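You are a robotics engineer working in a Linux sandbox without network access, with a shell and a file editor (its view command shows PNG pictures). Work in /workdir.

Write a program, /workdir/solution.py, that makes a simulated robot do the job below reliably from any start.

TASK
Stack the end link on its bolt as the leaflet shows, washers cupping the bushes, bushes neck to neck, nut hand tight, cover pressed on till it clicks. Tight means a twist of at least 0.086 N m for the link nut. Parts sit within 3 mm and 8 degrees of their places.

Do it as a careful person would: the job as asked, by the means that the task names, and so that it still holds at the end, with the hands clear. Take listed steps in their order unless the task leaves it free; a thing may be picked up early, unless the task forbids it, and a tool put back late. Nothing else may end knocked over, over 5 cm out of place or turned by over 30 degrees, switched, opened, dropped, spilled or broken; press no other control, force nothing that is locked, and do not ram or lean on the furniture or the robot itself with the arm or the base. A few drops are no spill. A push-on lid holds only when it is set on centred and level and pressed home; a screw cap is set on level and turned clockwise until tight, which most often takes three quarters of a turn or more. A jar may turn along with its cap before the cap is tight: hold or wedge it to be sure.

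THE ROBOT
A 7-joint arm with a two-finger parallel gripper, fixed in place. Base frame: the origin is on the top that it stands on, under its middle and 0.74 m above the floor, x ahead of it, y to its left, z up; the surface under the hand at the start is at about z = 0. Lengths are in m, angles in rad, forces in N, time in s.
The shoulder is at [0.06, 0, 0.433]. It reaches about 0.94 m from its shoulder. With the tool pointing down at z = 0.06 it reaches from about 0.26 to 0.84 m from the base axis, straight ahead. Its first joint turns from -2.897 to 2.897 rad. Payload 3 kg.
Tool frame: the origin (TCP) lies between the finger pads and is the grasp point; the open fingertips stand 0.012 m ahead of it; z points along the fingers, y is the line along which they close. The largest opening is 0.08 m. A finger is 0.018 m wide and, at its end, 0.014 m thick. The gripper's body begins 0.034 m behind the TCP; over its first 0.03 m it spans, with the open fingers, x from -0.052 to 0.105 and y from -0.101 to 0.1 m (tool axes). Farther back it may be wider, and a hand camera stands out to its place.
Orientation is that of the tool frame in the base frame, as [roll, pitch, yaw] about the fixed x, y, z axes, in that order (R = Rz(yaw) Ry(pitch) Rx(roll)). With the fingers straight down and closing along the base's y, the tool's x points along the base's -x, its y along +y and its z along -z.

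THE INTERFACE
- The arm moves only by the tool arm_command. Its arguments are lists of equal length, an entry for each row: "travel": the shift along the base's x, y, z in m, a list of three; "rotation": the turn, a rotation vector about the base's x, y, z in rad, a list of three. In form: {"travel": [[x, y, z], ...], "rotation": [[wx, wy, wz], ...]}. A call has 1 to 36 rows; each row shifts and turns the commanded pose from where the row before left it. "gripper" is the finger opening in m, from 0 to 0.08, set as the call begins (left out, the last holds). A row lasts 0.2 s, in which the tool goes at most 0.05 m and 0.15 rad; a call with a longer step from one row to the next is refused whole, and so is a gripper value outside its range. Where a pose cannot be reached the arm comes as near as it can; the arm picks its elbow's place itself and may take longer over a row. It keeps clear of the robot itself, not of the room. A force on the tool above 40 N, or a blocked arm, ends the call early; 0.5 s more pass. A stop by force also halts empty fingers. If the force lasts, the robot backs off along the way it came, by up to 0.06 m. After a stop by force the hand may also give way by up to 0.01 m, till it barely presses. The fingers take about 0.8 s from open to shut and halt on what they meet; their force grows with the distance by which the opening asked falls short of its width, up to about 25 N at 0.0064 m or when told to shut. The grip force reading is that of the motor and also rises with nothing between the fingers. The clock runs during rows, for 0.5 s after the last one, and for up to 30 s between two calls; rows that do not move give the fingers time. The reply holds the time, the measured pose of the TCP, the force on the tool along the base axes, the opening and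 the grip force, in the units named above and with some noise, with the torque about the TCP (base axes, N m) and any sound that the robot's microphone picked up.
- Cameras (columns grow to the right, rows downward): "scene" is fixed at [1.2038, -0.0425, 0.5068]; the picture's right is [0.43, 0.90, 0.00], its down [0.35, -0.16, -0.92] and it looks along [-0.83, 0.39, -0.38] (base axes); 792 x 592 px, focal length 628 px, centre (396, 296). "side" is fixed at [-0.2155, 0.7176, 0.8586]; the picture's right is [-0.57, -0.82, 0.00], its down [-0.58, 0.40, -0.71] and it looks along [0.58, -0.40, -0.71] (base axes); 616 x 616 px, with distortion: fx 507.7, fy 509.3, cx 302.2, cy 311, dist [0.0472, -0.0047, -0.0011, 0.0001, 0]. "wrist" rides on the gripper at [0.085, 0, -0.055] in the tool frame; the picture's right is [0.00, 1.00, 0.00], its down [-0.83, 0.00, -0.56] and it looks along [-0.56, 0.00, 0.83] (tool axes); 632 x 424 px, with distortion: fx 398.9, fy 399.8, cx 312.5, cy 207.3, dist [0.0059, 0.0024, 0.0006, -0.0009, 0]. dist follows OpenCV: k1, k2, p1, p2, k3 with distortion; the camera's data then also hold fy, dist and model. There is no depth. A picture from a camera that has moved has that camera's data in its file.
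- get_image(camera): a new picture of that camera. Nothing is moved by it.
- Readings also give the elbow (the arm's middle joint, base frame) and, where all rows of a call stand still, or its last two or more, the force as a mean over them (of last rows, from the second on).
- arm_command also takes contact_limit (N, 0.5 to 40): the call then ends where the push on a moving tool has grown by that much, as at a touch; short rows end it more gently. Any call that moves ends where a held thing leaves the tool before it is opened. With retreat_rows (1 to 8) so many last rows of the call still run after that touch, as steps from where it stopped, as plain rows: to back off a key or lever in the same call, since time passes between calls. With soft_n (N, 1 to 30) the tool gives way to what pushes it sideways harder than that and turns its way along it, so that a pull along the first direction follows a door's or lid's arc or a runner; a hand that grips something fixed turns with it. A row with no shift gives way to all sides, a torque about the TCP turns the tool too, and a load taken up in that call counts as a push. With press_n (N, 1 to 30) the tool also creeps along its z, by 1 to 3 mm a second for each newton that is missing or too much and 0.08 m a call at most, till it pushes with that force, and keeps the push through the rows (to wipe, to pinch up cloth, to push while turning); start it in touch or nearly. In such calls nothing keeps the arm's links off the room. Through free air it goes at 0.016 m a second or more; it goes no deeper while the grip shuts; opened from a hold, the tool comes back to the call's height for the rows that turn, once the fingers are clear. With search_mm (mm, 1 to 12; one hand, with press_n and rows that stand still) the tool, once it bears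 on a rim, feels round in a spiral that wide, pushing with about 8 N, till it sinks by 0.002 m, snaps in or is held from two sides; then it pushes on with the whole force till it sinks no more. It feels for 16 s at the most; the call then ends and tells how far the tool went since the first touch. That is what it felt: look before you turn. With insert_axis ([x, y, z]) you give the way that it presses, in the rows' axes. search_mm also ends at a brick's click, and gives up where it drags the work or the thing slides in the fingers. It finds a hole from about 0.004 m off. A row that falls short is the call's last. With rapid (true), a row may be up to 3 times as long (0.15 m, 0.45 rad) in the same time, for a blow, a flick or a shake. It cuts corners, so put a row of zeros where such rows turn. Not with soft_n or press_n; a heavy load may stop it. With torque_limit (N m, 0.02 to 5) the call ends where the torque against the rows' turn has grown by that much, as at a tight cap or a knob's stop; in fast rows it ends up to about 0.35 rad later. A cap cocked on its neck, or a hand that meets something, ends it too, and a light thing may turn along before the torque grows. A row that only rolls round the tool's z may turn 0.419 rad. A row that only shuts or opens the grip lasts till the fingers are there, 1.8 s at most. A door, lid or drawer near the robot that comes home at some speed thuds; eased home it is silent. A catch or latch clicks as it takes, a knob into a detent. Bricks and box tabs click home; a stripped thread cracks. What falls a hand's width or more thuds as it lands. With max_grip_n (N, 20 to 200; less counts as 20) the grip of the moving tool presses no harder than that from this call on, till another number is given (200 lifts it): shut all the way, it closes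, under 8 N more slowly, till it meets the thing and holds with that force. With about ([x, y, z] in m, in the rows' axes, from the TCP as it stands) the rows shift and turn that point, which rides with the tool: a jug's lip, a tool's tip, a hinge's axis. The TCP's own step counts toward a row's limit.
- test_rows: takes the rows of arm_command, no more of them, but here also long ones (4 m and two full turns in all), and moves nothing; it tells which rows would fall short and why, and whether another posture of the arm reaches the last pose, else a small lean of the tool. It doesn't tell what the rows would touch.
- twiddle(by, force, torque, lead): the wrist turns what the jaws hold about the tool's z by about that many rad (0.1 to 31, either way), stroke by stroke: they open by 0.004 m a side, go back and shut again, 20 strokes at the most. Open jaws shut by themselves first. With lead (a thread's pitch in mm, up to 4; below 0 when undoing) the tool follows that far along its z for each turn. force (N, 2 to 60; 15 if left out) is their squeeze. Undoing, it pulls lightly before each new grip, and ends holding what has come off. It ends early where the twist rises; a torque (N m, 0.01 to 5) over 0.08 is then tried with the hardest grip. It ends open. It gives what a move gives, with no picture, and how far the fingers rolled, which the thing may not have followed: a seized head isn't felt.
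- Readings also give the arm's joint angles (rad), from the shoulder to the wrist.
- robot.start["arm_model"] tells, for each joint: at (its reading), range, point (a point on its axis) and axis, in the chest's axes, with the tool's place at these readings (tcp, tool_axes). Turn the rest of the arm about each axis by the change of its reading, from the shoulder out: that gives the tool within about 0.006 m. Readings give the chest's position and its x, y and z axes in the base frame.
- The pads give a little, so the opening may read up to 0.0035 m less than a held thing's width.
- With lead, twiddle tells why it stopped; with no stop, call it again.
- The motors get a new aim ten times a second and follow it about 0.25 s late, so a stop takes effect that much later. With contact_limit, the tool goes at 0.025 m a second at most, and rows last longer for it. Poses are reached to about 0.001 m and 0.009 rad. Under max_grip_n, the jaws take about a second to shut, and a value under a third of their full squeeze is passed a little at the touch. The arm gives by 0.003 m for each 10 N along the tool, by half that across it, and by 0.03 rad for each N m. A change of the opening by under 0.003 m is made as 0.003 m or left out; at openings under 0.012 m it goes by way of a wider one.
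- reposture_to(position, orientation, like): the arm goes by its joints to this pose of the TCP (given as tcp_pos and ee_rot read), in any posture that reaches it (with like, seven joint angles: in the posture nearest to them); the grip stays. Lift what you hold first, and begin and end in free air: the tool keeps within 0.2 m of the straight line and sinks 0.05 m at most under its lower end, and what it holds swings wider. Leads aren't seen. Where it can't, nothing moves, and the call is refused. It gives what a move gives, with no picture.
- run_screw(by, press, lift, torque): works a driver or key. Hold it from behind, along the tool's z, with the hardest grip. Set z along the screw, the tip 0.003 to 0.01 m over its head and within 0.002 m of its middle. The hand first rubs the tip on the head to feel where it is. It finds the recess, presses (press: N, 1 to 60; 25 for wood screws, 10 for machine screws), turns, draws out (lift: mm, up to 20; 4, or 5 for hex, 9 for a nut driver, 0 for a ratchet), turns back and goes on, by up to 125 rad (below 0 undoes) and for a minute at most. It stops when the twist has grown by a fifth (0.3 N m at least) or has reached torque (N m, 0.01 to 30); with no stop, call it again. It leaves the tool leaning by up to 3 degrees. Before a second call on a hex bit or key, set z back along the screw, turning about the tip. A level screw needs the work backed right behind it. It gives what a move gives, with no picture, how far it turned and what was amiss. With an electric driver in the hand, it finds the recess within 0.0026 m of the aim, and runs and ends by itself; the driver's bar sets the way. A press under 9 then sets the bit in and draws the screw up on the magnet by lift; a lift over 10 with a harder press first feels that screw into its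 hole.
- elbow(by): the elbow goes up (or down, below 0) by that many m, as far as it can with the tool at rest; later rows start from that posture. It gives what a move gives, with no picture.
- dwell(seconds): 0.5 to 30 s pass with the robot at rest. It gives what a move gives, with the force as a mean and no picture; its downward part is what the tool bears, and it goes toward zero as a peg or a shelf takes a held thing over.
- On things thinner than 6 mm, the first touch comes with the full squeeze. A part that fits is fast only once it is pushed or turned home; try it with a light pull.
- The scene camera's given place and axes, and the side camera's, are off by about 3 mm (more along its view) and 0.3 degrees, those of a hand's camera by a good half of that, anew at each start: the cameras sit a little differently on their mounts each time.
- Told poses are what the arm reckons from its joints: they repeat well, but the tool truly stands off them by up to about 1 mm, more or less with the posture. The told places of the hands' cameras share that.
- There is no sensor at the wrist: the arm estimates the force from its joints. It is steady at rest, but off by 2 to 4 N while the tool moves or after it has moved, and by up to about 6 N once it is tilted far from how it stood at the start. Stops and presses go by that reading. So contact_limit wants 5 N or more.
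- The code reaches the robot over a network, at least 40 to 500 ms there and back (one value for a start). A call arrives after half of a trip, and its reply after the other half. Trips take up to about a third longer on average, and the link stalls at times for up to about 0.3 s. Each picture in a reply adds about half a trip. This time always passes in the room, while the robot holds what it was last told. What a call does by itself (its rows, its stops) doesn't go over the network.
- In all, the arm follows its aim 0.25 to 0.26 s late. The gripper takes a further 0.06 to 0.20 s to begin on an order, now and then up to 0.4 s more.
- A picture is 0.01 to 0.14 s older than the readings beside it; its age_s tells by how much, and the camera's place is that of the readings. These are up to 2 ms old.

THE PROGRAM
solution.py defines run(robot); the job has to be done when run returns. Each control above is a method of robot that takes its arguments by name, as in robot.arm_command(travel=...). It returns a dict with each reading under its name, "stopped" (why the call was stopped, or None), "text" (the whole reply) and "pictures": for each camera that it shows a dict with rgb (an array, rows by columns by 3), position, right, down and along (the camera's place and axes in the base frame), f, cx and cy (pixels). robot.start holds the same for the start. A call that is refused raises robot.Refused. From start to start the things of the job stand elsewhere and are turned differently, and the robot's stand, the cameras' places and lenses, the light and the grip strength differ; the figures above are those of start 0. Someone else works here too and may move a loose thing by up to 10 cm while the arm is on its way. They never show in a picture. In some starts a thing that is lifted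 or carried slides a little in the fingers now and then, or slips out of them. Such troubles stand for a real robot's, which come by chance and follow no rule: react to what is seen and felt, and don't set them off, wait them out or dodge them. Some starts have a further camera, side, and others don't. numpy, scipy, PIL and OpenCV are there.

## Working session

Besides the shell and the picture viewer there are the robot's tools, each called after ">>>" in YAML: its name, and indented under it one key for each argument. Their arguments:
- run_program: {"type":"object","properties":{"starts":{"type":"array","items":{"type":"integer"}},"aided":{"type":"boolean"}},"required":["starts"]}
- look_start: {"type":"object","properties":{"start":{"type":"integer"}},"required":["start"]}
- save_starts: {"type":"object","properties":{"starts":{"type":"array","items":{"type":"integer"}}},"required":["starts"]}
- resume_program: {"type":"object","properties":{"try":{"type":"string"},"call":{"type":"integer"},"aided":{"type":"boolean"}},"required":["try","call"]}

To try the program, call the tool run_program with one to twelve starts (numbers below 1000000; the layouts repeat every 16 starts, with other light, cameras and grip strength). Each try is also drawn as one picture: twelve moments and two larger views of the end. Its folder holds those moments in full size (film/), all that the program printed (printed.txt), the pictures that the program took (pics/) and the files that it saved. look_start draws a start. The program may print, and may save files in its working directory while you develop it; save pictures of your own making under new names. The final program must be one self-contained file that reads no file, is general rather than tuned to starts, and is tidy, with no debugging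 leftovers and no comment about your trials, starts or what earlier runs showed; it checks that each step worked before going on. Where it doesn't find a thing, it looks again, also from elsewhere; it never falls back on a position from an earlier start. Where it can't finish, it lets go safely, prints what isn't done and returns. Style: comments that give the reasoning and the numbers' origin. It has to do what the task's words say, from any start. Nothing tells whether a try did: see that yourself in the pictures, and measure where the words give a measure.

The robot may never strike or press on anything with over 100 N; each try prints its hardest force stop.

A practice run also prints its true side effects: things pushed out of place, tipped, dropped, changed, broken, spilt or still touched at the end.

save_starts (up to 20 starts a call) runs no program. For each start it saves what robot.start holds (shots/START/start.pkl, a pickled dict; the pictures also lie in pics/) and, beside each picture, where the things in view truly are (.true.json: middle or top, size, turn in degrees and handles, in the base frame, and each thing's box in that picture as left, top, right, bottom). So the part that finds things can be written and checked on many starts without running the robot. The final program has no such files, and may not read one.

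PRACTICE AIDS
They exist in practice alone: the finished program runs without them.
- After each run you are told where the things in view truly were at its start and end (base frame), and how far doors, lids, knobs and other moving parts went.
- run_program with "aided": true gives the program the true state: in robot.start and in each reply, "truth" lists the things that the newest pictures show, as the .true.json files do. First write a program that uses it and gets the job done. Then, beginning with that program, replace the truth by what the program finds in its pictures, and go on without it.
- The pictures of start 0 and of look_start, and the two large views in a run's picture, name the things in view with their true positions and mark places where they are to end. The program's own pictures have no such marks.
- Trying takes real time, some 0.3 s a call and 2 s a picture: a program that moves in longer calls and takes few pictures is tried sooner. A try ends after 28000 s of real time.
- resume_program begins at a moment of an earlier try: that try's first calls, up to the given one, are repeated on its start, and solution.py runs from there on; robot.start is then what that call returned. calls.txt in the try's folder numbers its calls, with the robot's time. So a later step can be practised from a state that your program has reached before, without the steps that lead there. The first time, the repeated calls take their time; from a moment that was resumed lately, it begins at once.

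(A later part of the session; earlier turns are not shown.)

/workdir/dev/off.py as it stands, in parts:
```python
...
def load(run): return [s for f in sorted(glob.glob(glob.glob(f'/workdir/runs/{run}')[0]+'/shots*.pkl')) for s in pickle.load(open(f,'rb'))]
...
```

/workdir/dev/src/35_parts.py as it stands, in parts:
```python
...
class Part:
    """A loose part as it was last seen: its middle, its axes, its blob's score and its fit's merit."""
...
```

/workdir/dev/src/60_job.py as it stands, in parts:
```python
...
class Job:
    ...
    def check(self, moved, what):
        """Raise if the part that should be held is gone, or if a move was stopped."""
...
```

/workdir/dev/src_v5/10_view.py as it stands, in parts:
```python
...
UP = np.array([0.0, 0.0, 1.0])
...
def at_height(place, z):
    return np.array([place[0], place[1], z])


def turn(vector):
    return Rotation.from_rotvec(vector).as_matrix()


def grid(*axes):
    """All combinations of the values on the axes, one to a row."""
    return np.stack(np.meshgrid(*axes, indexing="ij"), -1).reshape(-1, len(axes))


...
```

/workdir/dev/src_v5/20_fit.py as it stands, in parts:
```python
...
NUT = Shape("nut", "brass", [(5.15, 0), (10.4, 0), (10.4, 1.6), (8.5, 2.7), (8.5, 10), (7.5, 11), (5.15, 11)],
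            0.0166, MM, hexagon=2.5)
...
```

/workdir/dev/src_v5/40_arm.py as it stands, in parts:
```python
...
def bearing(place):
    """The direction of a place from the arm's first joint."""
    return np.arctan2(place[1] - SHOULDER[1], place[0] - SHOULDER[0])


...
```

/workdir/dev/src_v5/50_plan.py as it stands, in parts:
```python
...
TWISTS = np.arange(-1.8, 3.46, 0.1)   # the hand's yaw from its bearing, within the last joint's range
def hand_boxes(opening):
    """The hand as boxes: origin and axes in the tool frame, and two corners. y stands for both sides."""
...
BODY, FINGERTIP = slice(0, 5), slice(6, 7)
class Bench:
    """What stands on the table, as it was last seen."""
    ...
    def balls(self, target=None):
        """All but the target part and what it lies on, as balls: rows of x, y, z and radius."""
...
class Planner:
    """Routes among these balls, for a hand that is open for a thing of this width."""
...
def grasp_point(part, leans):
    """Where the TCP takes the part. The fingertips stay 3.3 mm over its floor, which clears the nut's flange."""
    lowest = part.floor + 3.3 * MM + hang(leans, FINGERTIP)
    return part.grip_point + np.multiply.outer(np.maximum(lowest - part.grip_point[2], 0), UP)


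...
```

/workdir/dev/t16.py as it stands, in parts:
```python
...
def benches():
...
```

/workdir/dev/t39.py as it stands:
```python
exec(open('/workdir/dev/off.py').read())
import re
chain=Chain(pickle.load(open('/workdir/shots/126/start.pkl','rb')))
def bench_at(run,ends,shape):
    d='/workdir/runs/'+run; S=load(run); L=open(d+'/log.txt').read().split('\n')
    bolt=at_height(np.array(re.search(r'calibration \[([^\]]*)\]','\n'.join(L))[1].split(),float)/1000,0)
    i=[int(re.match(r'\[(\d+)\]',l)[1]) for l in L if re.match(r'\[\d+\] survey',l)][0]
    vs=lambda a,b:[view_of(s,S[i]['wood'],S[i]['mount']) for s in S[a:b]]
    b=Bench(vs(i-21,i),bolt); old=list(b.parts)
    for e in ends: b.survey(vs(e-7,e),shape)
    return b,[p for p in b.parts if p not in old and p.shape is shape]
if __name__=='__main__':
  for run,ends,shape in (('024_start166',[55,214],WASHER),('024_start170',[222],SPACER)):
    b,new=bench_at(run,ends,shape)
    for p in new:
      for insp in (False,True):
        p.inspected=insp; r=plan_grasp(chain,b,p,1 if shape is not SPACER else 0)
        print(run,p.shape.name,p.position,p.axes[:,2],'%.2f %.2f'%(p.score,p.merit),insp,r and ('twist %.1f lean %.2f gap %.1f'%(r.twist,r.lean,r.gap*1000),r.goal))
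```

View /workdir/dev/o.png

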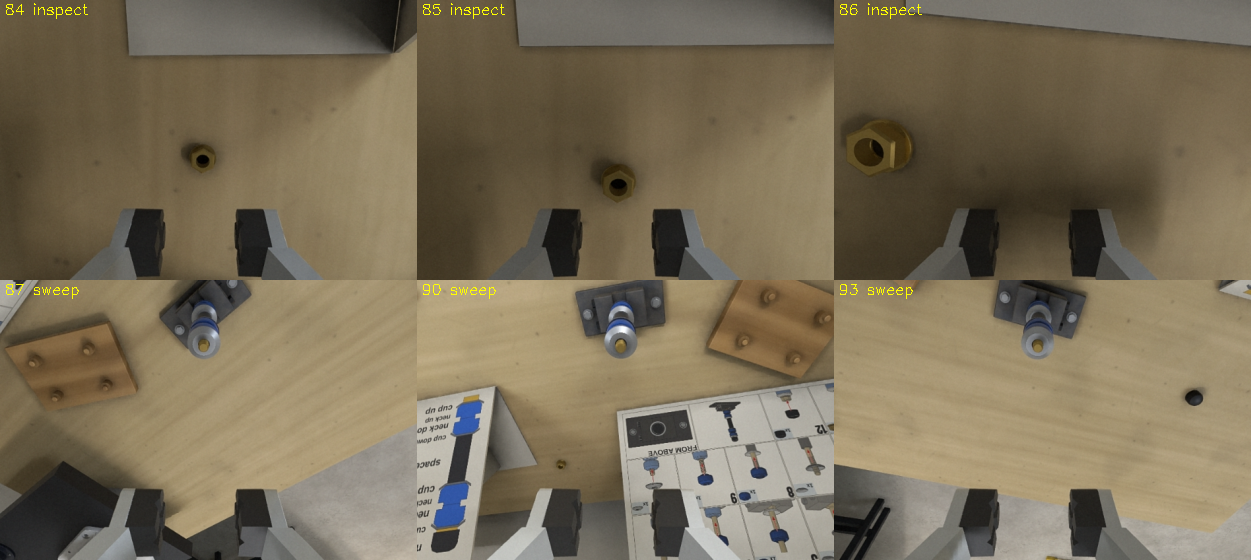

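```bash
cd /workdir; cat > dev/t53.py <<'E'
exec(open('/workdir/dev/t39.py').read().split("if __name__")[0])
b,new=bench_at('028_start213',[94],NUT)
print([(np.round(s,3),np.round(e,3),np.round(k,2)) for s,e,k in b.sheets])
p=Part(NUT,np.array([.681,.529,.0055])); b.parts=[p]; b.stack_top=.168
pickle.dump((b.sheets,b.board,b.bolt,b.vice_axes),open('/workdir/dev/b213.pkl','wb'))
tw,le=grid(TWISTS[::2],np.arange(-12,11)/10).T
pl=Planner(chain,b.bolt,b.balls(p),NUT.width)
room,gap=pl.check(grasp_point(p,le),tw,le)
G=np.where(room>0,gap*1000,np.nan).reshape(-1,23)
print('     ',' '.join('%4.1f'%l for l in le[:23]))
for t,g in zip(TWISTS[::2],G): print('%5.1f'%t,' '.join('   .' if np.isnan(x) else '%4.0f'%x for x in g))
print(bearing(p.position), chain.limits)
E
python3 dev/t53.py; grep -h -B3 -A3 "SETBACK no .* is where" runs/0{14,17,18,26,28}*/log.txt | grep -E "look [123] (nut|bush|washer)|SETBACK no (nut|bush|washer)" | cut -c1-140 | head -40
```

```text
[(array([0.745, 0.328, 0.   ]), array([0.905, 0.336, 0.   ]), array([-0.05,  1.  ,  0.  ])), (array([0.117, 0.412, 0.   ]), array([0.541, 0.42 , 0.   ]), array([-0.02,  1.  ,  0.  ]))]
      -1.2 -1.1 -1.0 -0.9 -0.8 -0.7 -0.6 -0.5 -0.4 -0.3 -0.2 -0.1  0.0  0.1  0.2  0.3  0.4  0.5  0.6  0.7  0.8  0.9  1.0
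 -1.8    .    .    .    .    .    .    .    .    .    .    .    .    .    .    .    .    .    .    .    .    .    .    .
 -1.6    .    .    .    .    .    .    .    .    .    .    .    .    .    .    .    .    .    .    .    .    .    .    .
 -1.4    .    .    .    .    .    .    .    .    .    .    .    .    .    .    .    .    .    .    .    .    .    .    .
 -1.2    .    .    .    .    .    .    .    .    .    .    .    .    .    .    .    .    .    .    .    .    .    .    .
 -1.0    .    .    .    .    .    .    .    .    .    .    .    .    .    .    .    .    .    .    .    .    .    .    .
 -0.8    .    .    .    .    .    .    .    .    .    .    .    .    .    .    .    .    .  -52    .    .    .    .    .
 -0.6    .    .    .    .    .    .    .    .    .    .    .    .    .    .    .    .  -51  -38    .    .    .    .    .
 -0.4    .    .    .    .    .    .    .    .    .    .    .    .    .    .    .  -53  -43  -30    .    .    .    .    .
 -0.2    .    .    .    .    .    .    .    .    .    .    .    .    .    .    .  -49  -42  -32    .    .    .    .    .
  0.0    .    .    .    .    .    .    .    .    .    .    .    .    .    .    .  -46  -43  -44    .    .    .    .    .
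  0.2    .    .    .    .    .    .    .    .    .    .    .    .    .    .    .  -44  -42  -49    .    .    .    .    .
  0.4    .    .    .    .    .    .    .    .    .    .    .    .    .    .    .  -40  -39  -40    .    .    .    .    .
  0.6    .    .    .    .    .    .    .    .    .    .    .    .    .    .    .    .  -32  -28    .    .    .    .    .
  0.8    .    .    .    .    .    .    .    .    .    .    .    .    .    .    .    .    .   -9    .    .    .    .    .
  1.0    .    .    .    .    .    .    .    .    .    .    .    .    .    .    .    .    .    .    .    .    .    .    .
  1.2    .    .    .    .    .    .    .    .    .    .    .    .    .    .    .    .    .    .    .    .    .    .    .
  1.4    .    .    .    .    .    .    .    .    .    .    .    .    .    .    .    .    .    .    .    .    .    .    .
  1.6    .    .    .    .    .    .    .    .    .    .    .    .    .    .    .    .    .    .    .    .    .    .    .
  1.8    .    .    .    .    .    .    .    .    .    .    .    .    .    .    .    .    .    .    .    .    .    .    .
  2.0    .    .    .    .    .    .    .    .    .    .    .    .    .    .    .    .    .    .    .    .    .    .    .
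  2.2    .    .    .  -59  -59  -61    .    .    .    .    .    .    .    .    .    .    .    .    .    .    .    .    .
  2.4    .    .    .  -63  -58  -60  -45  -48  -58    .    .    .    .    .    .    .    .    .    .    .    .    .    .
  2.6    .    .    .  -56  -58  -55  -40  -36  -48    .    .    .    .    .    .    .    .    .    .    .    .    .    .
  2.8    .    .    .  -41  -37  -33  -23  -30  -43  -52    .    .    .    .    .    .    .    .    .    .    .    .    .
  3.0    .    .    .    .  -12   -8  -17  -35  -43  -47    .    .    .    .    .    .    .    .    .    .    .    .    .
  3.2    .    .    .  -32    .    .  -53  -46  -45  -46    .    .    .    .    .    .    .    .    .    .    .    .    .
  3.4    .    .    .    .    .    .    .    .  -43  -43    .    .    .    .    .    .    .    .    .    .    .    .    .
0.705568177685211 [[-2.862  2.862]
 [-1.728  1.728]
 [-2.862  2.862]
 [ 0.105  3.037]
 [-2.862  2.862]
 [-0.576  3.124]
 [-3.648  2.077]]
[106] look 1 nut [527.22 137.29   5.8 ] [-0.813 -0.399  0.741] [0. 0. 1.] 1.00 2.15
[107] look 2 nut [527.13 137.17   6.09] [-0.087 -0.127  0.291] [0. 0. 1.] 0.50 1.06
[107] SETBACK no nut is where one was seen 809.9
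[86] look 2 nut [526.95 138.16   5.12] [ 0.201  0.264 -0.806] [0. 0. 1.] 1.00 2.05
[87] look 3 nut [526.97 138.16   5.11] [ 0.014  0.006 -0.013] [0. 0. 1.] 1.00 1.49
[87] SETBACK no nut is where one was seen 777.4
[36] look 1 bush [411.65 355.06   9.54] [-0.29 -0.48  1.22] [ 0.  0. -1.] 1.00 2.17
[37] look 2 bush [411.65 354.99   9.74] [-0.004 -0.072  0.201] [ 0.  0. -1.] 0.50 1.03
[37] SETBACK no bush is where one was seen 264.8
[29] look 1 bush [509.07  58.29   8.51] [0.91 0.2  0.38] [0. 0. 1.] 1.00 2.01
[30] look 2 bush [508.89  58.06   9.11] [-0.181 -0.231  0.597] [0. 0. 1.] 0.50 1.08
[30] SETBACK no bush is where one was seen 134.9
[64] look 1 bush [ 360.25 -415.03   11.05] [-1.51  0.29  1.68] [0. 0. 1.] 0.96 2.27
[65] look 2 bush [ 360.04 -414.96   11.52] [-0.214  0.071  0.468] [0. 0. 1.] 0.48 1.21
[65] SETBACK no bush is where one was seen 515.0
[29] look 1 bush [359.2  128.07   9.73] [-0.457 -0.603  0.296] [0. 0. 1.] 1.00 2.12
[30] look 2 bush [359.19 127.99   9.88] [-0.015 -0.077  0.15 ] [0. 0. 1.] 0.50 1.15
[30] SETBACK no bush is where one was seen 138.3
[29] look 1 bush [504.83 351.98   9.18] [-0.26  1.19  0.72] [0. 0. 1.] 1.00 2.14
[30] look 2 bush [504.83 351.93   9.29] [-0.001 -0.052  0.118] [0. 0. 1.] 0.50 1.23
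[30] SETBACK no bush is where one was seen 129.9
[85] look 1 nut [383.45 -31.54   6.01] [-0.35  0.88  2.05] [0. 0. 1.] 1.00 2.14
[86] look 2 nut [383.26 -31.87   6.74] [-0.19  -0.338  0.723] [0. 0. 1.] 0.50 1.08
[86] SETBACK no nut is where one was seen 736.8
[86] look 2 nut [656.75 466.77   5.84] [ 0.003  0.087 -0.087] [0. 0. 1.] 0.99 2.13
[87] look 3 nut [656.73 466.76   5.82] [-0.011 -0.003 -0.019] [0. 0. 1.] 0.99 1.46
[87] SETBACK no nut is where one was seen 669.9
[85] look 1 nut [ 179.86 -243.01    4.64] [-0.489 -0.177  0.359] [0. 0. 1.] 1.00 1.95
[86] look 2 nut [ 179.9  -242.97    4.66] [0.034 0.042 0.025] [0. 0. 1.] 0.50 1.13
[86] SETBACK no nut is where one was seen 625.2
```

```bash
cd /workdir; cat dev/t16.py | head -30; cat > dev/t54.py <<'E'
exec(open('/workdir/dev/t39.py').read().split("if __name__")[0])
def tool_axes(yaw, lean=0.0):
    return turn(np.multiply.outer(yaw, UP)) @ turn(np.multiply.outer(np.real(lean), [0, -1.0, 0])) @ turn(np.multiply.outer(np.imag(lean), [1.0, 0, 0])) @ np.diag([-1.0, 1, -1])
def hang(leans, boxes, opening=0.028):
    corners = np.concatenate([origin + grid(*zip(low, high)) @ frame.T for origin, frame, low, high in hand_boxes(opening)[boxes]])
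    corners=np.r_[corners,corners*[1,-1,1]]
    return -(tool_axes(0.0, leans)[..., 2, :] @ corners.T).min(-1)
b=Bench.__new__(Bench); b.sheets,b.board,b.bolt,b.vice_axes=pickle.load(open('/workdir/dev/b213.pkl','rb'))
p=Part(NUT,np.array([.681,.529,.0055])); b.parts=[p]; b.stack_top=.168
tw,le,ro=grid(TWISTS,np.arange(-9,7)/10,np.arange(-4,5)/10).T
L=le+1j*ro
pl=Planner(chain,b.bolt,b.balls(p),NUT.width)
goals=at_height(p.position,0)+np.outer(hang(L,FINGERTIP)+.001,UP)
room,gap=pl.check(goals,tw,L)
for k in np.argsort(-np.where(room>0.03,gap,-1))[:25]: print('twist %.1f lean %.1f roll %.1f room %.2f gap %.0f z %.1f'%(tw[k],le[k],ro[k],room[k],gap[k]*1000,goals[k,2]*1000))
E
python3 dev/t54.py; grep -h -A3 "SETBACK no \(nut\|bush\|washer\) is where" runs/0{14,17,18,26,28}*/log.txt | cut -c1-110 | grep -v survey | head -40
```

```text
exec(open('/workdir/dev/off.py').read().replace("sorted(glob.glob('/workdir/dev/src/*.py'))","sorted(glob.glob('/workdir/dev/src/*.py'))[:6]"))
import os
def benches():
    if os.path.exists('/workdir/dev/benches.pkl'):
        for st,d in pickle.load(open('/workdir/dev/benches.pkl','rb')):
            B=Bench.__new__(Bench); B.__dict__.update(d); SH={s.name:s for s in (WASHER,BUSH,SPACER,NUT,COVER)}
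            B.wanted=[s for s,_,_ in STACK]; P=[]
            for n,pos,ax,sc,me in B.parts: p=Part(SH[n],pos,ax); p.score,p.merit=sc,me; P.append(p)
            B.parts=P; yield st,B
        return
    out=[]
    for st,S in runs('010_*'):
        V=[view_of(s,S[-1]['wood']) for s in S]; b=find_bolt(V[:14])
        f=Fit(V[7:],BOLT,at_height(b,BOLT_TOP/2),[.005,.005,.001,0,0,0],mount_spread=[.002]*3+[.0035]*3,reaches=(14,8,5,3,2))
        for v in V: v.correct(f.mount)
        B=Bench(V[:14]+V[18:],at_height(f.position,0)); out.append((st,B))
    for st,S in runs('011_*'):
        V=[view_of(s,S[21]['wood'],S[21]['mount']) for s in S[:21]]; out.append((st,Bench(V,at_height(find_bolt(V[7:]),0))))
    pickle.dump([(st,dict(B.__dict__,wanted=None,parts=[(p.shape.name,p.position,p.axes,p.score,p.merit) for p in B.parts])) for st,B in out],open('/workdir/dev/benches.pkl','wb'))
    yield from out
chain=Chain(pickle.load(open('/workdir/shots/0/start.pkl','rb')))
if __name__=='__main__':
  for st,B in benches():
    o=[]; t=time.time()
    for shape,way,seat in STACK:
        p=B.choose(shape,way); r=plan_grasp(chain,B,p,way)
        if r is None: o.append(shape.name[0]+':NONE')
        else:
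            q=plan_to_bolt(chain,B,shape,r.lean,r.twist)
            o.append('%s:%.1f/%.1f/%d'%(shape.name[0],r.twist,r.lean,1000*min(r.gap,.099))+('X' if q is None else '' if abs(q.twist-r.twist)<.05 else '>%.1f'%q.twist))
twist 2.5 lean -0.6 roll -0.3 room 0.27 gap -4 z 22.4
twist -1.8 lean -0.6 roll 0.3 room 0.17 gap -5 z 22.4
twist -1.8 lean -0.5 roll 0.3 room 0.20 gap -5 z 22.6
twist -1.8 lean -0.6 roll 0.4 room 0.27 gap -5 z 24.2
twist 1.5 lean 0.4 roll -0.3 room 0.09 gap -5 z 22.7
twist 1.5 lean 0.5 roll -0.4 room 0.22 gap -5 z 24.6
twist 1.7 lean 0.4 roll -0.4 room 0.10 gap -5 z 24.7
twist 1.8 lean 0.3 roll -0.4 room 0.09 gap -5 z 24.6
twist 2.4 lean -0.6 roll -0.4 room 0.26 gap -5 z 24.2
twist 1.6 lean 0.4 roll -0.4 room 0.19 gap -5 z 24.7
twist -1.6 lean -0.5 roll 0.4 room 0.19 gap -5 z 24.6
twist 1.2 lean 0.5 roll -0.2 room 0.13 gap -5 z 20.5
twist 1.4 lean 0.5 roll -0.3 room 0.15 gap -5 z 22.6
twist 1.6 lean 0.5 roll -0.4 room 0.13 gap -5 z 24.6
twist 1.4 lean 0.5 roll -0.4 room 0.27 gap -5 z 24.6
twist -1.5 lean -0.4 roll 0.4 room 0.16 gap -5 z 24.7
twist 0.4 lean 0.5 roll 0.2 room 0.14 gap -5 z 20.5
twist 0.0 lean 0.5 roll 0.4 room 0.25 gap -5 z 24.6
twist 0.2 lean 0.5 roll 0.3 room 0.19 gap -5 z 22.6
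twist 0.3 lean 0.5 roll 0.3 room 0.10 gap -5 z 22.6
twist -1.8 lean -0.7 roll 0.3 room 0.13 gap -5 z 21.9
twist -1.8 lean -0.8 roll 0.3 room 0.07 gap -5 z 21.2
twist 0.1 lean 0.5 roll 0.4 room 0.19 gap -5 z 24.6
twist 0.0 lean 0.4 roll 0.4 room 0.15 gap -5 z 24.7
twist -1.7 lean -0.5 roll 0.3 room 0.11 gap -5 z 22.6
[107] SETBACK no nut is where one was seen 809.9
[114]     nut [0.556 0.233 0.004] [-0.33  0.21 -0.92] 0.99 1.73
[114]     cover [0.723 0.371 0.008] [0. 0. 1.] 0.95 1.66
--
[87] SETBACK no nut is where one was seen 777.4
[94]     nut [0.53  0.2   0.003] [-0.28  0.27 -0.92] 0.98 1.78
[94]     cover [0.72  0.371 0.009] [0. 0. 1.] 0.95 1.61
--
[37] SETBACK no bush is where one was seen 264.8
[44]     bush [0.645 0.297 0.007] [ 0.  0. -1.] 0.99 2.23
[44]     bush [0.492 0.378 0.007] [-0. -0. -1.] 1.00 2.01
--
[30] SETBACK no bush is where one was seen 134.9
[37]     washer [0.519 0.411 0.027] [ 0.  0. -1.] 1.00 1.90
[37]     washer [0.615 0.356 0.027] [ 0.  0. -1.] 0.99 1.88
--
[65] SETBACK no bush is where one was seen 515.0
[72]     bush [ 0.783 -0.36   0.01 ] [ 0.  0. -1.] 0.92 2.05
[72]     nut [ 0.716 -0.15   0.005] [0. 0. 1.] 0.99 1.75
--
[30] SETBACK no bush is where one was seen 138.3
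[37]     bush [ 0.272 -0.132  0.008] [ 0.  0. -1.] 0.98 2.10
[37]     bush [0.308 0.066 0.009] [ 0.  0. -1.] 1.00 1.91
--
[30] SETBACK no bush is where one was seen 129.9
[37]     bush [0.642 0.295 0.01 ] [ 0.  0. -1.] 0.98 2.05
[37]     bush [0.451 0.401 0.008] [-0.  0.  1.] 1.00 1.78
--
[86] SETBACK no nut is where one was seen 736.8
[93]     cover [0.467 0.22  0.008] [0. 0. 1.] 0.98 1.61
[93]     nut [ 0.329 -0.015  0.003] [ 0.406  0.241 -0.882] 0.82 1.70
--
[87] SETBACK no nut is where one was seen 669.9
[94]     cover [0.809 0.167 0.007] [0. 0. 1.] 0.99 1.73
[94]     nut [0.681 0.527 0.006] [-0.23 -0.28 -0.93] 0.97 1.70
--
[86] SETBACK no nut is where one was seen 625.2
[93]     nut [ 0.264 -0.219  0.003] [ 0.527 -0.095 -0.844] 0.86 1.74
[93]     cover [ 0.316 -0.355  0.008] [0. 0. 1.] 0.95 1.53
```

```bash
cd /workdir; cat > dev/t55.py <<'E'
exec(open('/workdir/dev/t39.py').read().split("if __name__")[0])
RUNS=['028_start208','028_start209','028_start210','028_start211','028_start212','028_start213','028_start214','028_start215','028_start216','026_start201','014_start90','014_start91','016_start124','016_start125','026_start206','028_start207']
out=[]
for r in RUNS:
    try: B,_=bench_at(r,[],NUT)
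    except Exception as e: print(r,e); continue
    out.append((int(r.split('start')[1])%16,dict(B.__dict__,wanted=None,parts=[(p.shape.name,p.position,p.axes,p.score,p.merit) for p in B.parts])))
    print(r,len(B.parts),len(B.sheets),flush=True)
pickle.dump(out,open('/workdir/dev/benches.pkl','wb'))
E
time python3 dev/t55.py
```

```text
028_start208 11 2
028_start209 11 2
028_start210 11 2
028_start211 11 2
028_start212 11 2
028_start213 11 2
028_start214 11 2
028_start215 11 2
028_start216 11 2
026_start201 11 2
014_start90 OpenCV(4.12.0) :-1: error: (-5:Bad argument) in function 'filter2D'
> Overload resolution failed:
>  - src is not a numpy array, neither a scalar
>  - Expected Ptr<cv::UMat> for argument 'src'

014_start91 11 2
016_start124 11 2
016_start125 11 2
026_start206 11 2
028_start207 11 2
real	1m33.456s
user	1m36.313s
sys	0m1.874s
```

```bash
cd /workdir; ls; wc -l dev/src/*.py; cat dev/build.sh
```

```text
__pycache__
dev
pics
runs
shots
solution.py
start0
  132 dev/src/10_view.py
  181 dev/src/20_fit.py
  103 dev/src/30_find.py
  207 dev/src/35_parts.py
  161 dev/src/40_arm.py
  323 dev/src/50_plan.py
  544 dev/src/60_job.py
 1651 total
#!/bin/bash
cd /workdir
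if [ "$1" = final ]; then cat dev/src/*.py | grep -v '#D$' > solution.py; else cat dev/src/*.py $1 dev/rec.py > solution.py; fi
python3 -m py_compile solution.py
```

```bash
cd /workdir; cat dev/src/50_plan.py
```

```text
# ---------------------------------------------------------------- the table and the hand's way over it

CAMERA = np.array([0.085, 0, -0.055])
HUB = 0.36       # the hand turns at this height over the bolt; even 0.05 m lower it clears the leaflets
TRANSIT = 0.25   # the spacer, which hangs lowest, passes 0.03 m over the bolt
HOVER = 0.10     # the last stretch of a route comes straight down from this far over its goal
PLAY = 0.011     # the fingers come down this much wider than the part
TWISTS = np.arange(-1.8, 3.46, 0.1)   # the hand's yaw from its bearing, within the last joint's range


def hand_boxes(opening):
    """The hand as boxes: origin and axes in the tool frame, and two corners. y stands for both sides."""
    straight, camera = (np.zeros(3), np.eye(3)), (CAMERA, turn([0, -0.593, 0]))
    return [(*straight, [-0.024, 0, -0.06], [0.024, 0.102, -0.034]),                          # body
            (*straight, [-0.032, 0, -0.155], [0.032, 0.102, -0.055]),
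            (*straight, [-0.052, 0, -0.085], [-0.03, 0.018, -0.044]),                         # box opposite the camera
            (*camera, [-0.015, 0, -0.015], [0.015, 0.015, 0.015]),                            # camera
            (*camera, [-0.065, 0, -0.012], [0, 0.009, 0.012]),                                # its strut
            (*straight, [-0.0105, opening / 2, -0.034], [0.0105, opening / 2 + 0.026, -0.008]),   # finger's root
            (*straight, [-0.009, opening / 2, -0.008], [0.009, opening / 2 + 0.014, 0.012])]      # finger's tip


def hang(leans, boxes):
    """How far these of the hand's boxes reach below the TCP."""
    corners = np.concatenate([origin + grid(*zip(low, high)) @ frame.T for origin, frame, low, high in hand_boxes(0)[boxes]])
    return -(tool_axes(0.0, leans)[..., 2, :] @ corners.T).min(-1)


BODY, FINGERTIP = slice(0, 5), slice(6, 7)


class Bench:
    """What stands on the table, as it was last seen."""

    def __init__(self, views, bolt):
        self.bolt, self.stack_top = bolt, BOLT_HEAD
        self.vice_axes = turn(vice_angle(views, bolt) * UP)
        self.wanted = [shape for shape, _, _ in STACK]
        self.parts, self.ghosts, self.sheets = [], [], []
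        self.bad_routes = []   # the routes on which a part couldn't be seen or taken
        self.survey(views)

    def survey(self, views, fallen=None):
        self.board = find_board(views, self.bolt)
        self.table = overhead(views, self.bolt, 0.0, "wood")
        for start, end, back in find_sheets(views, self.bolt, self.table):
            # The first survey has the most views, so a leaflet that still stands where it stood keeps its ends.
            middle = (start + end) / 2
            if all(np.linalg.norm(np.linspace(*old[:2], 50) - middle, axis=1).min() > 0.02 for old in self.sheets):
                self.sheets.append((start, end, back))
        self.update(views, fallen)
        log("survey", self.board[0], [np.round(s[:2], 3)[:, :2].tolist() for s in self.sheets])  #D
        for p in self.parts: log("   ", p.shape.name, p.position, p.axes[:, 2], "%.2f %.2f" % (p.score, p.merit))  #D

    def update(self, views, fallen=None):
        """Forget the parts whose places show bare, and take in those that the views show anew."""
        for p in self.parts: any(map(p.is_gone, views)) and log("gone", p.shape.name, p.position, "%.2f" % p.trust)  #D
        parts = [part for part in self.parts if not any(map(part.is_gone, views))]
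        for new in find_parts(views, self.bolt, self.board, fallen):
            twins = [part for part in parts if np.linalg.norm(part.position - new.position) < 0.015]
            if len(views) == 1 and (np.linalg.norm(new.position - views[0].eye) > 0.25
                                    or any(part.trusted and part.hides(new, views[0]) for part in parts)):
                continue   # one picture can't place it
            doubtful = len(views) == 1 or any(np.linalg.norm(new.position - ghost) < 0.015 for ghost in self.ghosts)
            if (new.trusted or not doubtful) and not any(twin.trusted or twin.trust > new.trust for twin in twins):
                parts = [part for part in parts if part not in twins] + [new]
                if len(views) == 1: log("new", new.shape.name, new.position, "%.2f %.2f" % (new.score, new.merit))  #D
        self.parts = []
        for part in sorted(parts, key=lambda part: -part.trust):
            if part.trusted or sum(other.shape is part.shape for other in self.parts) < self.wanted.count(part.shape):
                self.parts.append(part)

    def forget(self, part, ghost=True):
        """It has been taken, or it is a ghost: a place where only a clear sight of a part will count from now on."""
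        self.parts = [other for other in self.parts if other is not part]
        self.ghosts += [part.position] * ghost

    def failures(self, part):
        return [route for route in self.bad_routes if np.linalg.norm((route.goal - part.position)[:2]) < 0.02]

    def missing(self, shape):
        return max(self.wanted.count(shape) - sum(part.shape is shape and part.trusted for part in self.parts), 0)

    def choose(self, shape, way):
        """The part to try next: a sure one, as near the right way up as may be, and near the bolt."""
        def rank(part):
            # A part that seemed upside down from afar is looked at closely before another is turned over.
            tilt, distance = round(1 - part.top(way)[2]), np.linalg.norm(part.position - self.bolt)
            return not part.trusted, len(self.failures(part)) > 1, tilt, tilt * part.inspected, distance

        return min((part for part in self.parts if part.shape is shape), key=rank, default=None)

    def free_places(self):
        """The dozen widest patches of bare table at an easy distance from the arm."""
        points, wood = self.table
        bare = (wood > 0.7) & np.any(np.abs((points - self.board[0]) @ self.board[1])[..., :2] > BOARD_HALF, 2)
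        width = CELL * cv2.distanceTransform(np.uint8(cv2.medianBlur(np.uint8(bare), 3)), cv2.DIST_L2, 3)
        for part in self.parts:
            width = np.minimum(width, np.linalg.norm(points - part.position, axis=2) - part.shape.radius)
        width[np.abs(np.linalg.norm(points[..., :2] - SHOULDER[:2], axis=2) - 0.55) > 0.17] = 0
        places, widths = [], []
        while len(places) < 12 and width.max() > 0.03:
            places.append(points.reshape(-1, 3)[np.argmax(width)])
            widths.append(width.max())
            width[np.linalg.norm(points - places[-1], axis=2) < 0.06] = 0
        return np.reshape(places, (-1, 3)), np.array(widths)

    def balls(self, target=None):
        """All but the target part and what it lies on, as balls: rows of x, y, z and radius."""
        def span(half, step):
            return np.linspace(-half, half, int(2 * half / step) + 2)

        middle, axes = self.board
        groups = [(self.bolt + grid([0], [0], np.arange(0.04, BOLT_TOP, 0.004)), 0.005),
                  (self.bolt + grid([0], [0], np.arange(0.03, self.stack_top - 0.004, 0.008)), 0.016),
                  (self.bolt + grid(span(0.056, 0.006), span(0.028, 0.006), [0.006]) @ self.vice_axes.T, 0.005),
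                  (self.bolt + grid(span(0.029, 0.007), span(0.02, 0.007), [0.018, 0.028]) @ self.vice_axes.T, 0.005),
                  (middle + grid(span(0.082, 0.01), span(0.057, 0.01), [-0.007]) @ axes.T, 0.008),
                  # The robot's own plate and base.
                  (grid(np.arange(-0.1, 0.135, 0.015), np.arange(-0.123, 0.21, 0.015), [0.087]), 0.014),
                  (grid([0.045], [0], np.arange(0.18, 0.44, 0.04)), 0.085)]
        pegs = middle + grid([-0.045, 0.045], [-0.032, 0.032], [0.012]) @ axes.T
        groups.append((pegs if target is None else pegs[np.linalg.norm(pegs - target.position, axis=1) > 0.02], 0.007))
        for start, end, back in self.sheets:
            # The face leans back; under its two edges the stand reaches 0.19 m behind the foot line.
            heights = np.linspace(0, SHEET_HEIGHT, 21)
            face = np.outer(heights, UP + back * np.tan(SHEET_LEAN))
            side = [z * UP + depth * back for z in heights
                    for depth in np.arange(z * np.tan(SHEET_LEAN), 0.19 - 0.2 * z, 0.015)]
            feet = np.linspace(start, end, int(np.linalg.norm(end - start) / 0.015) + 2)
            groups += [((feet[:, None] + face).reshape(-1, 3), 0.005), (start + side, 0.005), (end + side, 0.005)]
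        groups += [(part.position + part.shape.corners[::6] @ part.axes.T, 0.002)
                   for part in self.parts if part is not target]
        balls = np.concatenate([np.c_[points, np.full(len(points), radius)] for points, radius in groups])
        if target is None:
            return balls
        higher = balls[:, 2] + balls[:, 3] > target.floor + 0.002
        return balls[higher | (np.linalg.norm(balls[:, :3] - target.position, axis=1) > 0.06)]


def arc(start, end, count):
    """Points from start to end, evenly spaced in bearing, distance from the first joint and height."""
    ends = np.array([(bearing(p), np.linalg.norm(p[:2] - SHOULDER[:2]), p[2]) for p in (start, end)])
    steps = np.linspace(*ends, count)
    return SHOULDER * [1, 1, 0] + steps[:, 1:2] * heading(steps[:, 0]) + steps[:, 2:] * UP


class Route:
    """The hand's poses from over the bolt to over a goal, with the clearance at each."""

    def __init__(self, goal, twist, leans, points, gaps, opening):
        self.goal, self.twist, self.gaps, self.opening = goal, twist, gaps, opening
        self.first_lean, self.lean = leans[0], leans[-1]
        self.poses = list(zip(points, tool_axes(bearing(points.T) + twist, leans)))
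        self.axes = self.poses[-1][1]


class Planner:
    """Routes among these balls, for a hand that is open for a thing of this width."""

    def __init__(self, chain, bolt, balls, width):
        self.chain, self.bolt, self.balls, self.opening = chain, bolt, balls, width + PLAY

    def clearance(self, angles, positions, axes):
        """For each pose, the least gap between the hand, wrist or forearm and the balls."""
        joints, joint_axes, _ = self.chain.forward(angles)
        flange, neck = positions - 0.115 * axes[..., 2], positions - 0.215 * axes[..., 2]
        # The forearm meets the wrist from one side, 0.08 m along the sixth joint's axis.
        elbow, wrist, forearm = joints[:, 3], joints[:, 5], joints[:, 5] + 0.08 * joint_axes[:, 5]
        middles = np.unique(np.round(np.r_[positions, neck, forearm][:, :2] / 0.03), axis=0) * 0.03   # the hand spans 0.11 m
        balls = self.balls[np.linalg.norm(self.balls[:, :2] - middles[:, None], axis=2).min(0) < 0.16 + self.balls[:, 3]]
        local = (balls[:, :3] - positions[:, None]) @ axes
        local[..., 1] = np.abs(local[..., 1])
        gaps = np.inf
        for origin, frame, low, high in hand_boxes(self.opening):
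            inside = (local - origin) @ frame
            gaps = np.minimum(gaps, np.linalg.norm(inside - np.clip(inside, low, high), axis=2))
        sight = (positions, positions + axes @ CAMERA, 0.0)   # the camera has to see the grasp
        for start, end, radius in ((flange, neck, 0.047), (neck, wrist, 0.06), (wrist, forearm, 0.06),
                                   (wrist, elbow, 0.06), (forearm, elbow, 0.055), sight):
            reach, length = balls[:, :3] - start[:, None], (end - start)[:, None]
            share = np.clip(np.sum(reach * length, 2) / np.sum(length ** 2, 2), 0, 1)
            gaps = np.minimum(gaps, np.linalg.norm(reach - share[..., None] * length, axis=2) - radius)
        return (gaps - balls[:, 3]).min(1, initial=1.0)

    def check(self, points, twists, leans):
        """The joints' room and the clearance at each of these poses."""
        twists, leans = np.broadcast_to(twists, len(points)), np.broadcast_to(leans, len(points))
        angles, room = self.chain.solve(points, twists, leans)
        room[points[:, 2] < hang(leans, BODY) + 0.003] = -1   # the table
        axes = tool_axes(bearing(points.T) + twists, leans)
        gap, reached = np.full(len(points), -1.0), np.nonzero(room > 0)[0]
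        for first in range(0, len(reached), 60):   # in batches, to spare memory
            some = reached[first:first + 60]
            gap[some] = self.clearance(angles[some], points[some], axes[some])
        return room, gap

    def best(self, goals, twists, leans, cost):
        """The route to the one of these poses that weighs cost, clearance and the joints' room best, or None."""
        goals, twists, leans, cost = (np.broadcast_to(values, (len(cost),) + shape)[np.isfinite(cost)]
                                      for values, shape in ((goals, (3,)), (twists, ()), (leans, ()), (cost, ())))
        if not len(cost):
            return None
        room, gap = self.check(goals, twists, leans)
        # 0.02 m of clearance is plenty, and so is 0.2 rad to a joint's limit; under 4 mm the hand may brush.
        cost = cost + 3 * (1 - ramp(gap, 0, 0.02)) ** 2 - ramp(gap, -0.002, 0.004) - 0.8 * ramp(room, 0, 0.2)
        cost[(room < 0.04) | (gap < -0.002)] = np.inf
        for k in np.argsort(cost)[:min(np.isfinite(cost).sum(), 60)]:
            hover = goals[k] + HOVER * UP
            # Very near and very far places can't be reached at transit height, so the hand comes down to them
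            # aslant. A steep lean can't be held all the way, and is taken up on that last stretch.
            first_lean = np.clip(leans[k], -0.8, 0.5)
            path_leans = np.r_[[first_lean] * 7, np.linspace(first_lean, leans[k], 7), [leans[k]] * 2]
            for limits in ((0, 1), (0.32, 0.76), (0.40, 0.70)):
                reach = np.clip(np.linalg.norm(hover[:2] - SHOULDER[:2]), *limits)
                gate = at_height(SHOULDER, TRANSIT) + reach * heading(bearing(hover))
                path = np.r_[arc(at_height(self.bolt, TRANSIT), gate, 8), np.linspace(gate, hover, 7)[1:],
                             np.linspace(hover, goals[k], 4)[1:3]]
                path_room, path_gap = self.check(path, twists[k], path_leans)
                if path_room.min() > 0.03 and path_gap.min() > min(gap[k], 0.01) - 0.002:
                    route = Route(goals[k], twists[k], path_leans[:-2], path[:-2], path_gap[:-2], self.opening)
                    route.gap = gap[k]  #D
                    return route
        return None


def level_lean(top, way):
    """The hand's lean that stands a held part upright; top is its upper end's direction in the tool frame.

    Of the leans that do it, this is the one nearest to -0.3, the middle of those that the hand can take.
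    """
    period = 2 * np.pi if way else np.pi
    return (np.arctan2(-top[..., 0], -top[..., 2]) + 0.3 + period / 2) % period - period / 2 - 0.3


def fits_bolt(shape, lean):
    """Whether the part can go on the bolt with the hand at this lean. The nut has to be turned there too."""
    return np.abs(lean) < 0.55 if shape is NUT else np.abs(lean + 0.2) < 1.15


def put_down_lean(level):
    """The lean to let a part go at, so that it comes to stand as near the right way up as may be.

    Up to -1.1 the hand gets within 0.015 m of the table. It leans farther, and so lets go from up to
    0.04 m, only for a part that would else be over 0.5 rad aslant and might tip back.
    """
    return np.clip(level, np.clip(level + 0.5, -1.5, -1.1), 0.5)


def grasp_point(part, leans):
    """Where the TCP takes the part. The fingertips stay 3.3 mm over its floor, which clears the nut's flange."""
    lowest = part.floor + 3.3 * MM + hang(leans, FINGERTIP)
    return part.grip_point + np.multiply.outer(np.maximum(lowest - part.grip_point[2], 0), UP)


def favour(failures, twists, leans, current):
    """A cost that keeps to the current route if it can, shuns a way that failed, and rules it out after two tries."""
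    cost, tries = np.zeros((2, len(twists)))
    if current:
        change = np.abs(twists - current.twist)
        cost -= (leans == current.lean) * (change < 0.55) * (1 - 0.5 * change)
    for route in failures:
        cost += 0.5 * (np.abs(twists - route.twist) < 0.8)
        tries += (np.abs(twists - route.twist) < 0.4) & (np.abs(leans - route.lean) < 0.15)
    return np.where(tries < 2, cost + 1.5 * tries, np.inf)


def plan_grasp(chain, bench, part, way, current=None):
    """The route to take a part by, with little lean and so that it can be stood upright; near the current one if any."""
    twists, leans = grid(TWISTS, np.r_[-9:7, 4.5] / 10).T
    axes = tool_axes(bearing(part.position) + twists, leans)
    # Its pose is sure only after a close look; till then it is taken to stand as it should.
    top = (part.top(way) if part.inspected else UP) @ axes
    level, askew = level_lean(top, way), np.abs(top[:, 1])   # the pads have to lie along its axis
    if part.shape is NUT and part.upright:
        # The nut is taken across two flats, with the tool's x at a corner; the fingers turn it the last bit.
        corner = np.arctan2(part.axes[1, 0], part.axes[0, 0]) - bearing(part.position) - twists
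        askew = np.abs((corner + np.pi / 6) % (np.pi / 3) - np.pi / 6)
    cost = np.abs(leans) + 0.2 * (leans != 0) + 4 * askew + 0.05 * np.abs(twists - 0.8)
    cost += np.where(fits_bolt(part.shape, level), 2 * np.maximum(np.abs(level + 0.15) - 0.65, 0),
                     3 + 6 * np.abs(level - put_down_lean(level)))
    cost = np.where(askew > 0.25, np.inf, cost + favour(bench.failures(part), twists, leans, current))
    planner = Planner(chain, bench.bolt, bench.balls(part), part.shape.width)
    return planner.best(grasp_point(part, leans), twists, leans, cost) or plan_any_grasp(chain, bench, part, current)


def plan_any_grasp(chain, bench, part, current):
    """For a part that has rolled against something: take it by its ends, off centre or with the very fingertips."""
    twists, leans, asides, lifts = grid(TWISTS[::2], np.r_[-9, -7, -5, -3, 0, 3, 4.5, 6] / 10, [-1, 0, 1], [0, 0.5, 1]).T
    axes, goals = tool_axes(bearing(part.position) + twists, leans), grasp_point(part, leans)
    askew = np.abs(axes[..., 1] @ part.axes[:, 2])
    # The fingertips have to pass its middle by 3 mm, or to cover 9 mm of its flat ends.
    highest = part.position[2] + 0.009 + (askew > 0.95) * (part.shape.radius - 0.006)
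    goals[:, 2] += lifts * np.maximum(highest - goals[:, 2], 0)
    goals += 0.006 * asides[:, None] * unit(axes[..., 0] * [1, 1, 0])
    cost = np.abs(leans) + 0.3 * np.abs(asides) + 0.5 * lifts + 8 * askew * np.sqrt(np.abs(1 - askew ** 2))
    planner = Planner(chain, bench.bolt, bench.balls(part), part.shape.span - 0.003)
    return planner.best(goals, twists, leans, cost + favour(bench.failures(part), twists, leans, current))


def plan_to_bolt(chain, bench, shape, lean, twist):
    """The route down onto the bolt, at this twist if it does well; the nut needs room for half a turn clockwise."""
    balls = bench.balls()
    planner = Planner(chain, bench.bolt, balls[np.linalg.norm(balls[:, :2] - bench.bolt[:2], axis=1) > MM], shape.width)
    goal = at_height(bench.bolt, TRANSIT - HOVER)
    room, gap = planner.check(np.tile(goal, (len(TWISTS), 1)), TWISTS, lean)
    bad, sweep = (room < 0.1) | (gap < 0.01), np.pi * (shape is NUT)
    blocked = [end - sweep < TWISTS[0] or bad[(TWISTS <= end) & (TWISTS >= end - sweep)].any() for end in TWISTS]
    cost = np.minimum(5 * np.abs(TWISTS - twist), 1) + 0.05 * np.abs(TWISTS - 0.8)
    return planner.best(goal, TWISTS, lean, np.where(blocked, np.inf, cost))


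def plan_put_down(chain, bench, width, lean, height):
    """The route to let a part go over bare table, with the TCP this high if the hand can go so low."""
    places, widths = bench.free_places()
    index, twists = grid(range(len(places)), TWISTS[::2]).T
    places, widths = places[index.astype(int)], widths[index.astype(int)]
    goals = places + max(height, hang(lean, BODY) + 0.004, hang(lean, FINGERTIP) + MM) * UP
    # 0.08 m is room enough to roll; nearer the bolt it is seen and reached better.
    cost = 30 * np.maximum(0.08 - widths, 0) + 2 * np.linalg.norm(places - bench.bolt, axis=1)
    return Planner(chain, bench.bolt, bench.balls(), width).best(goals, twists, lean, cost)
```

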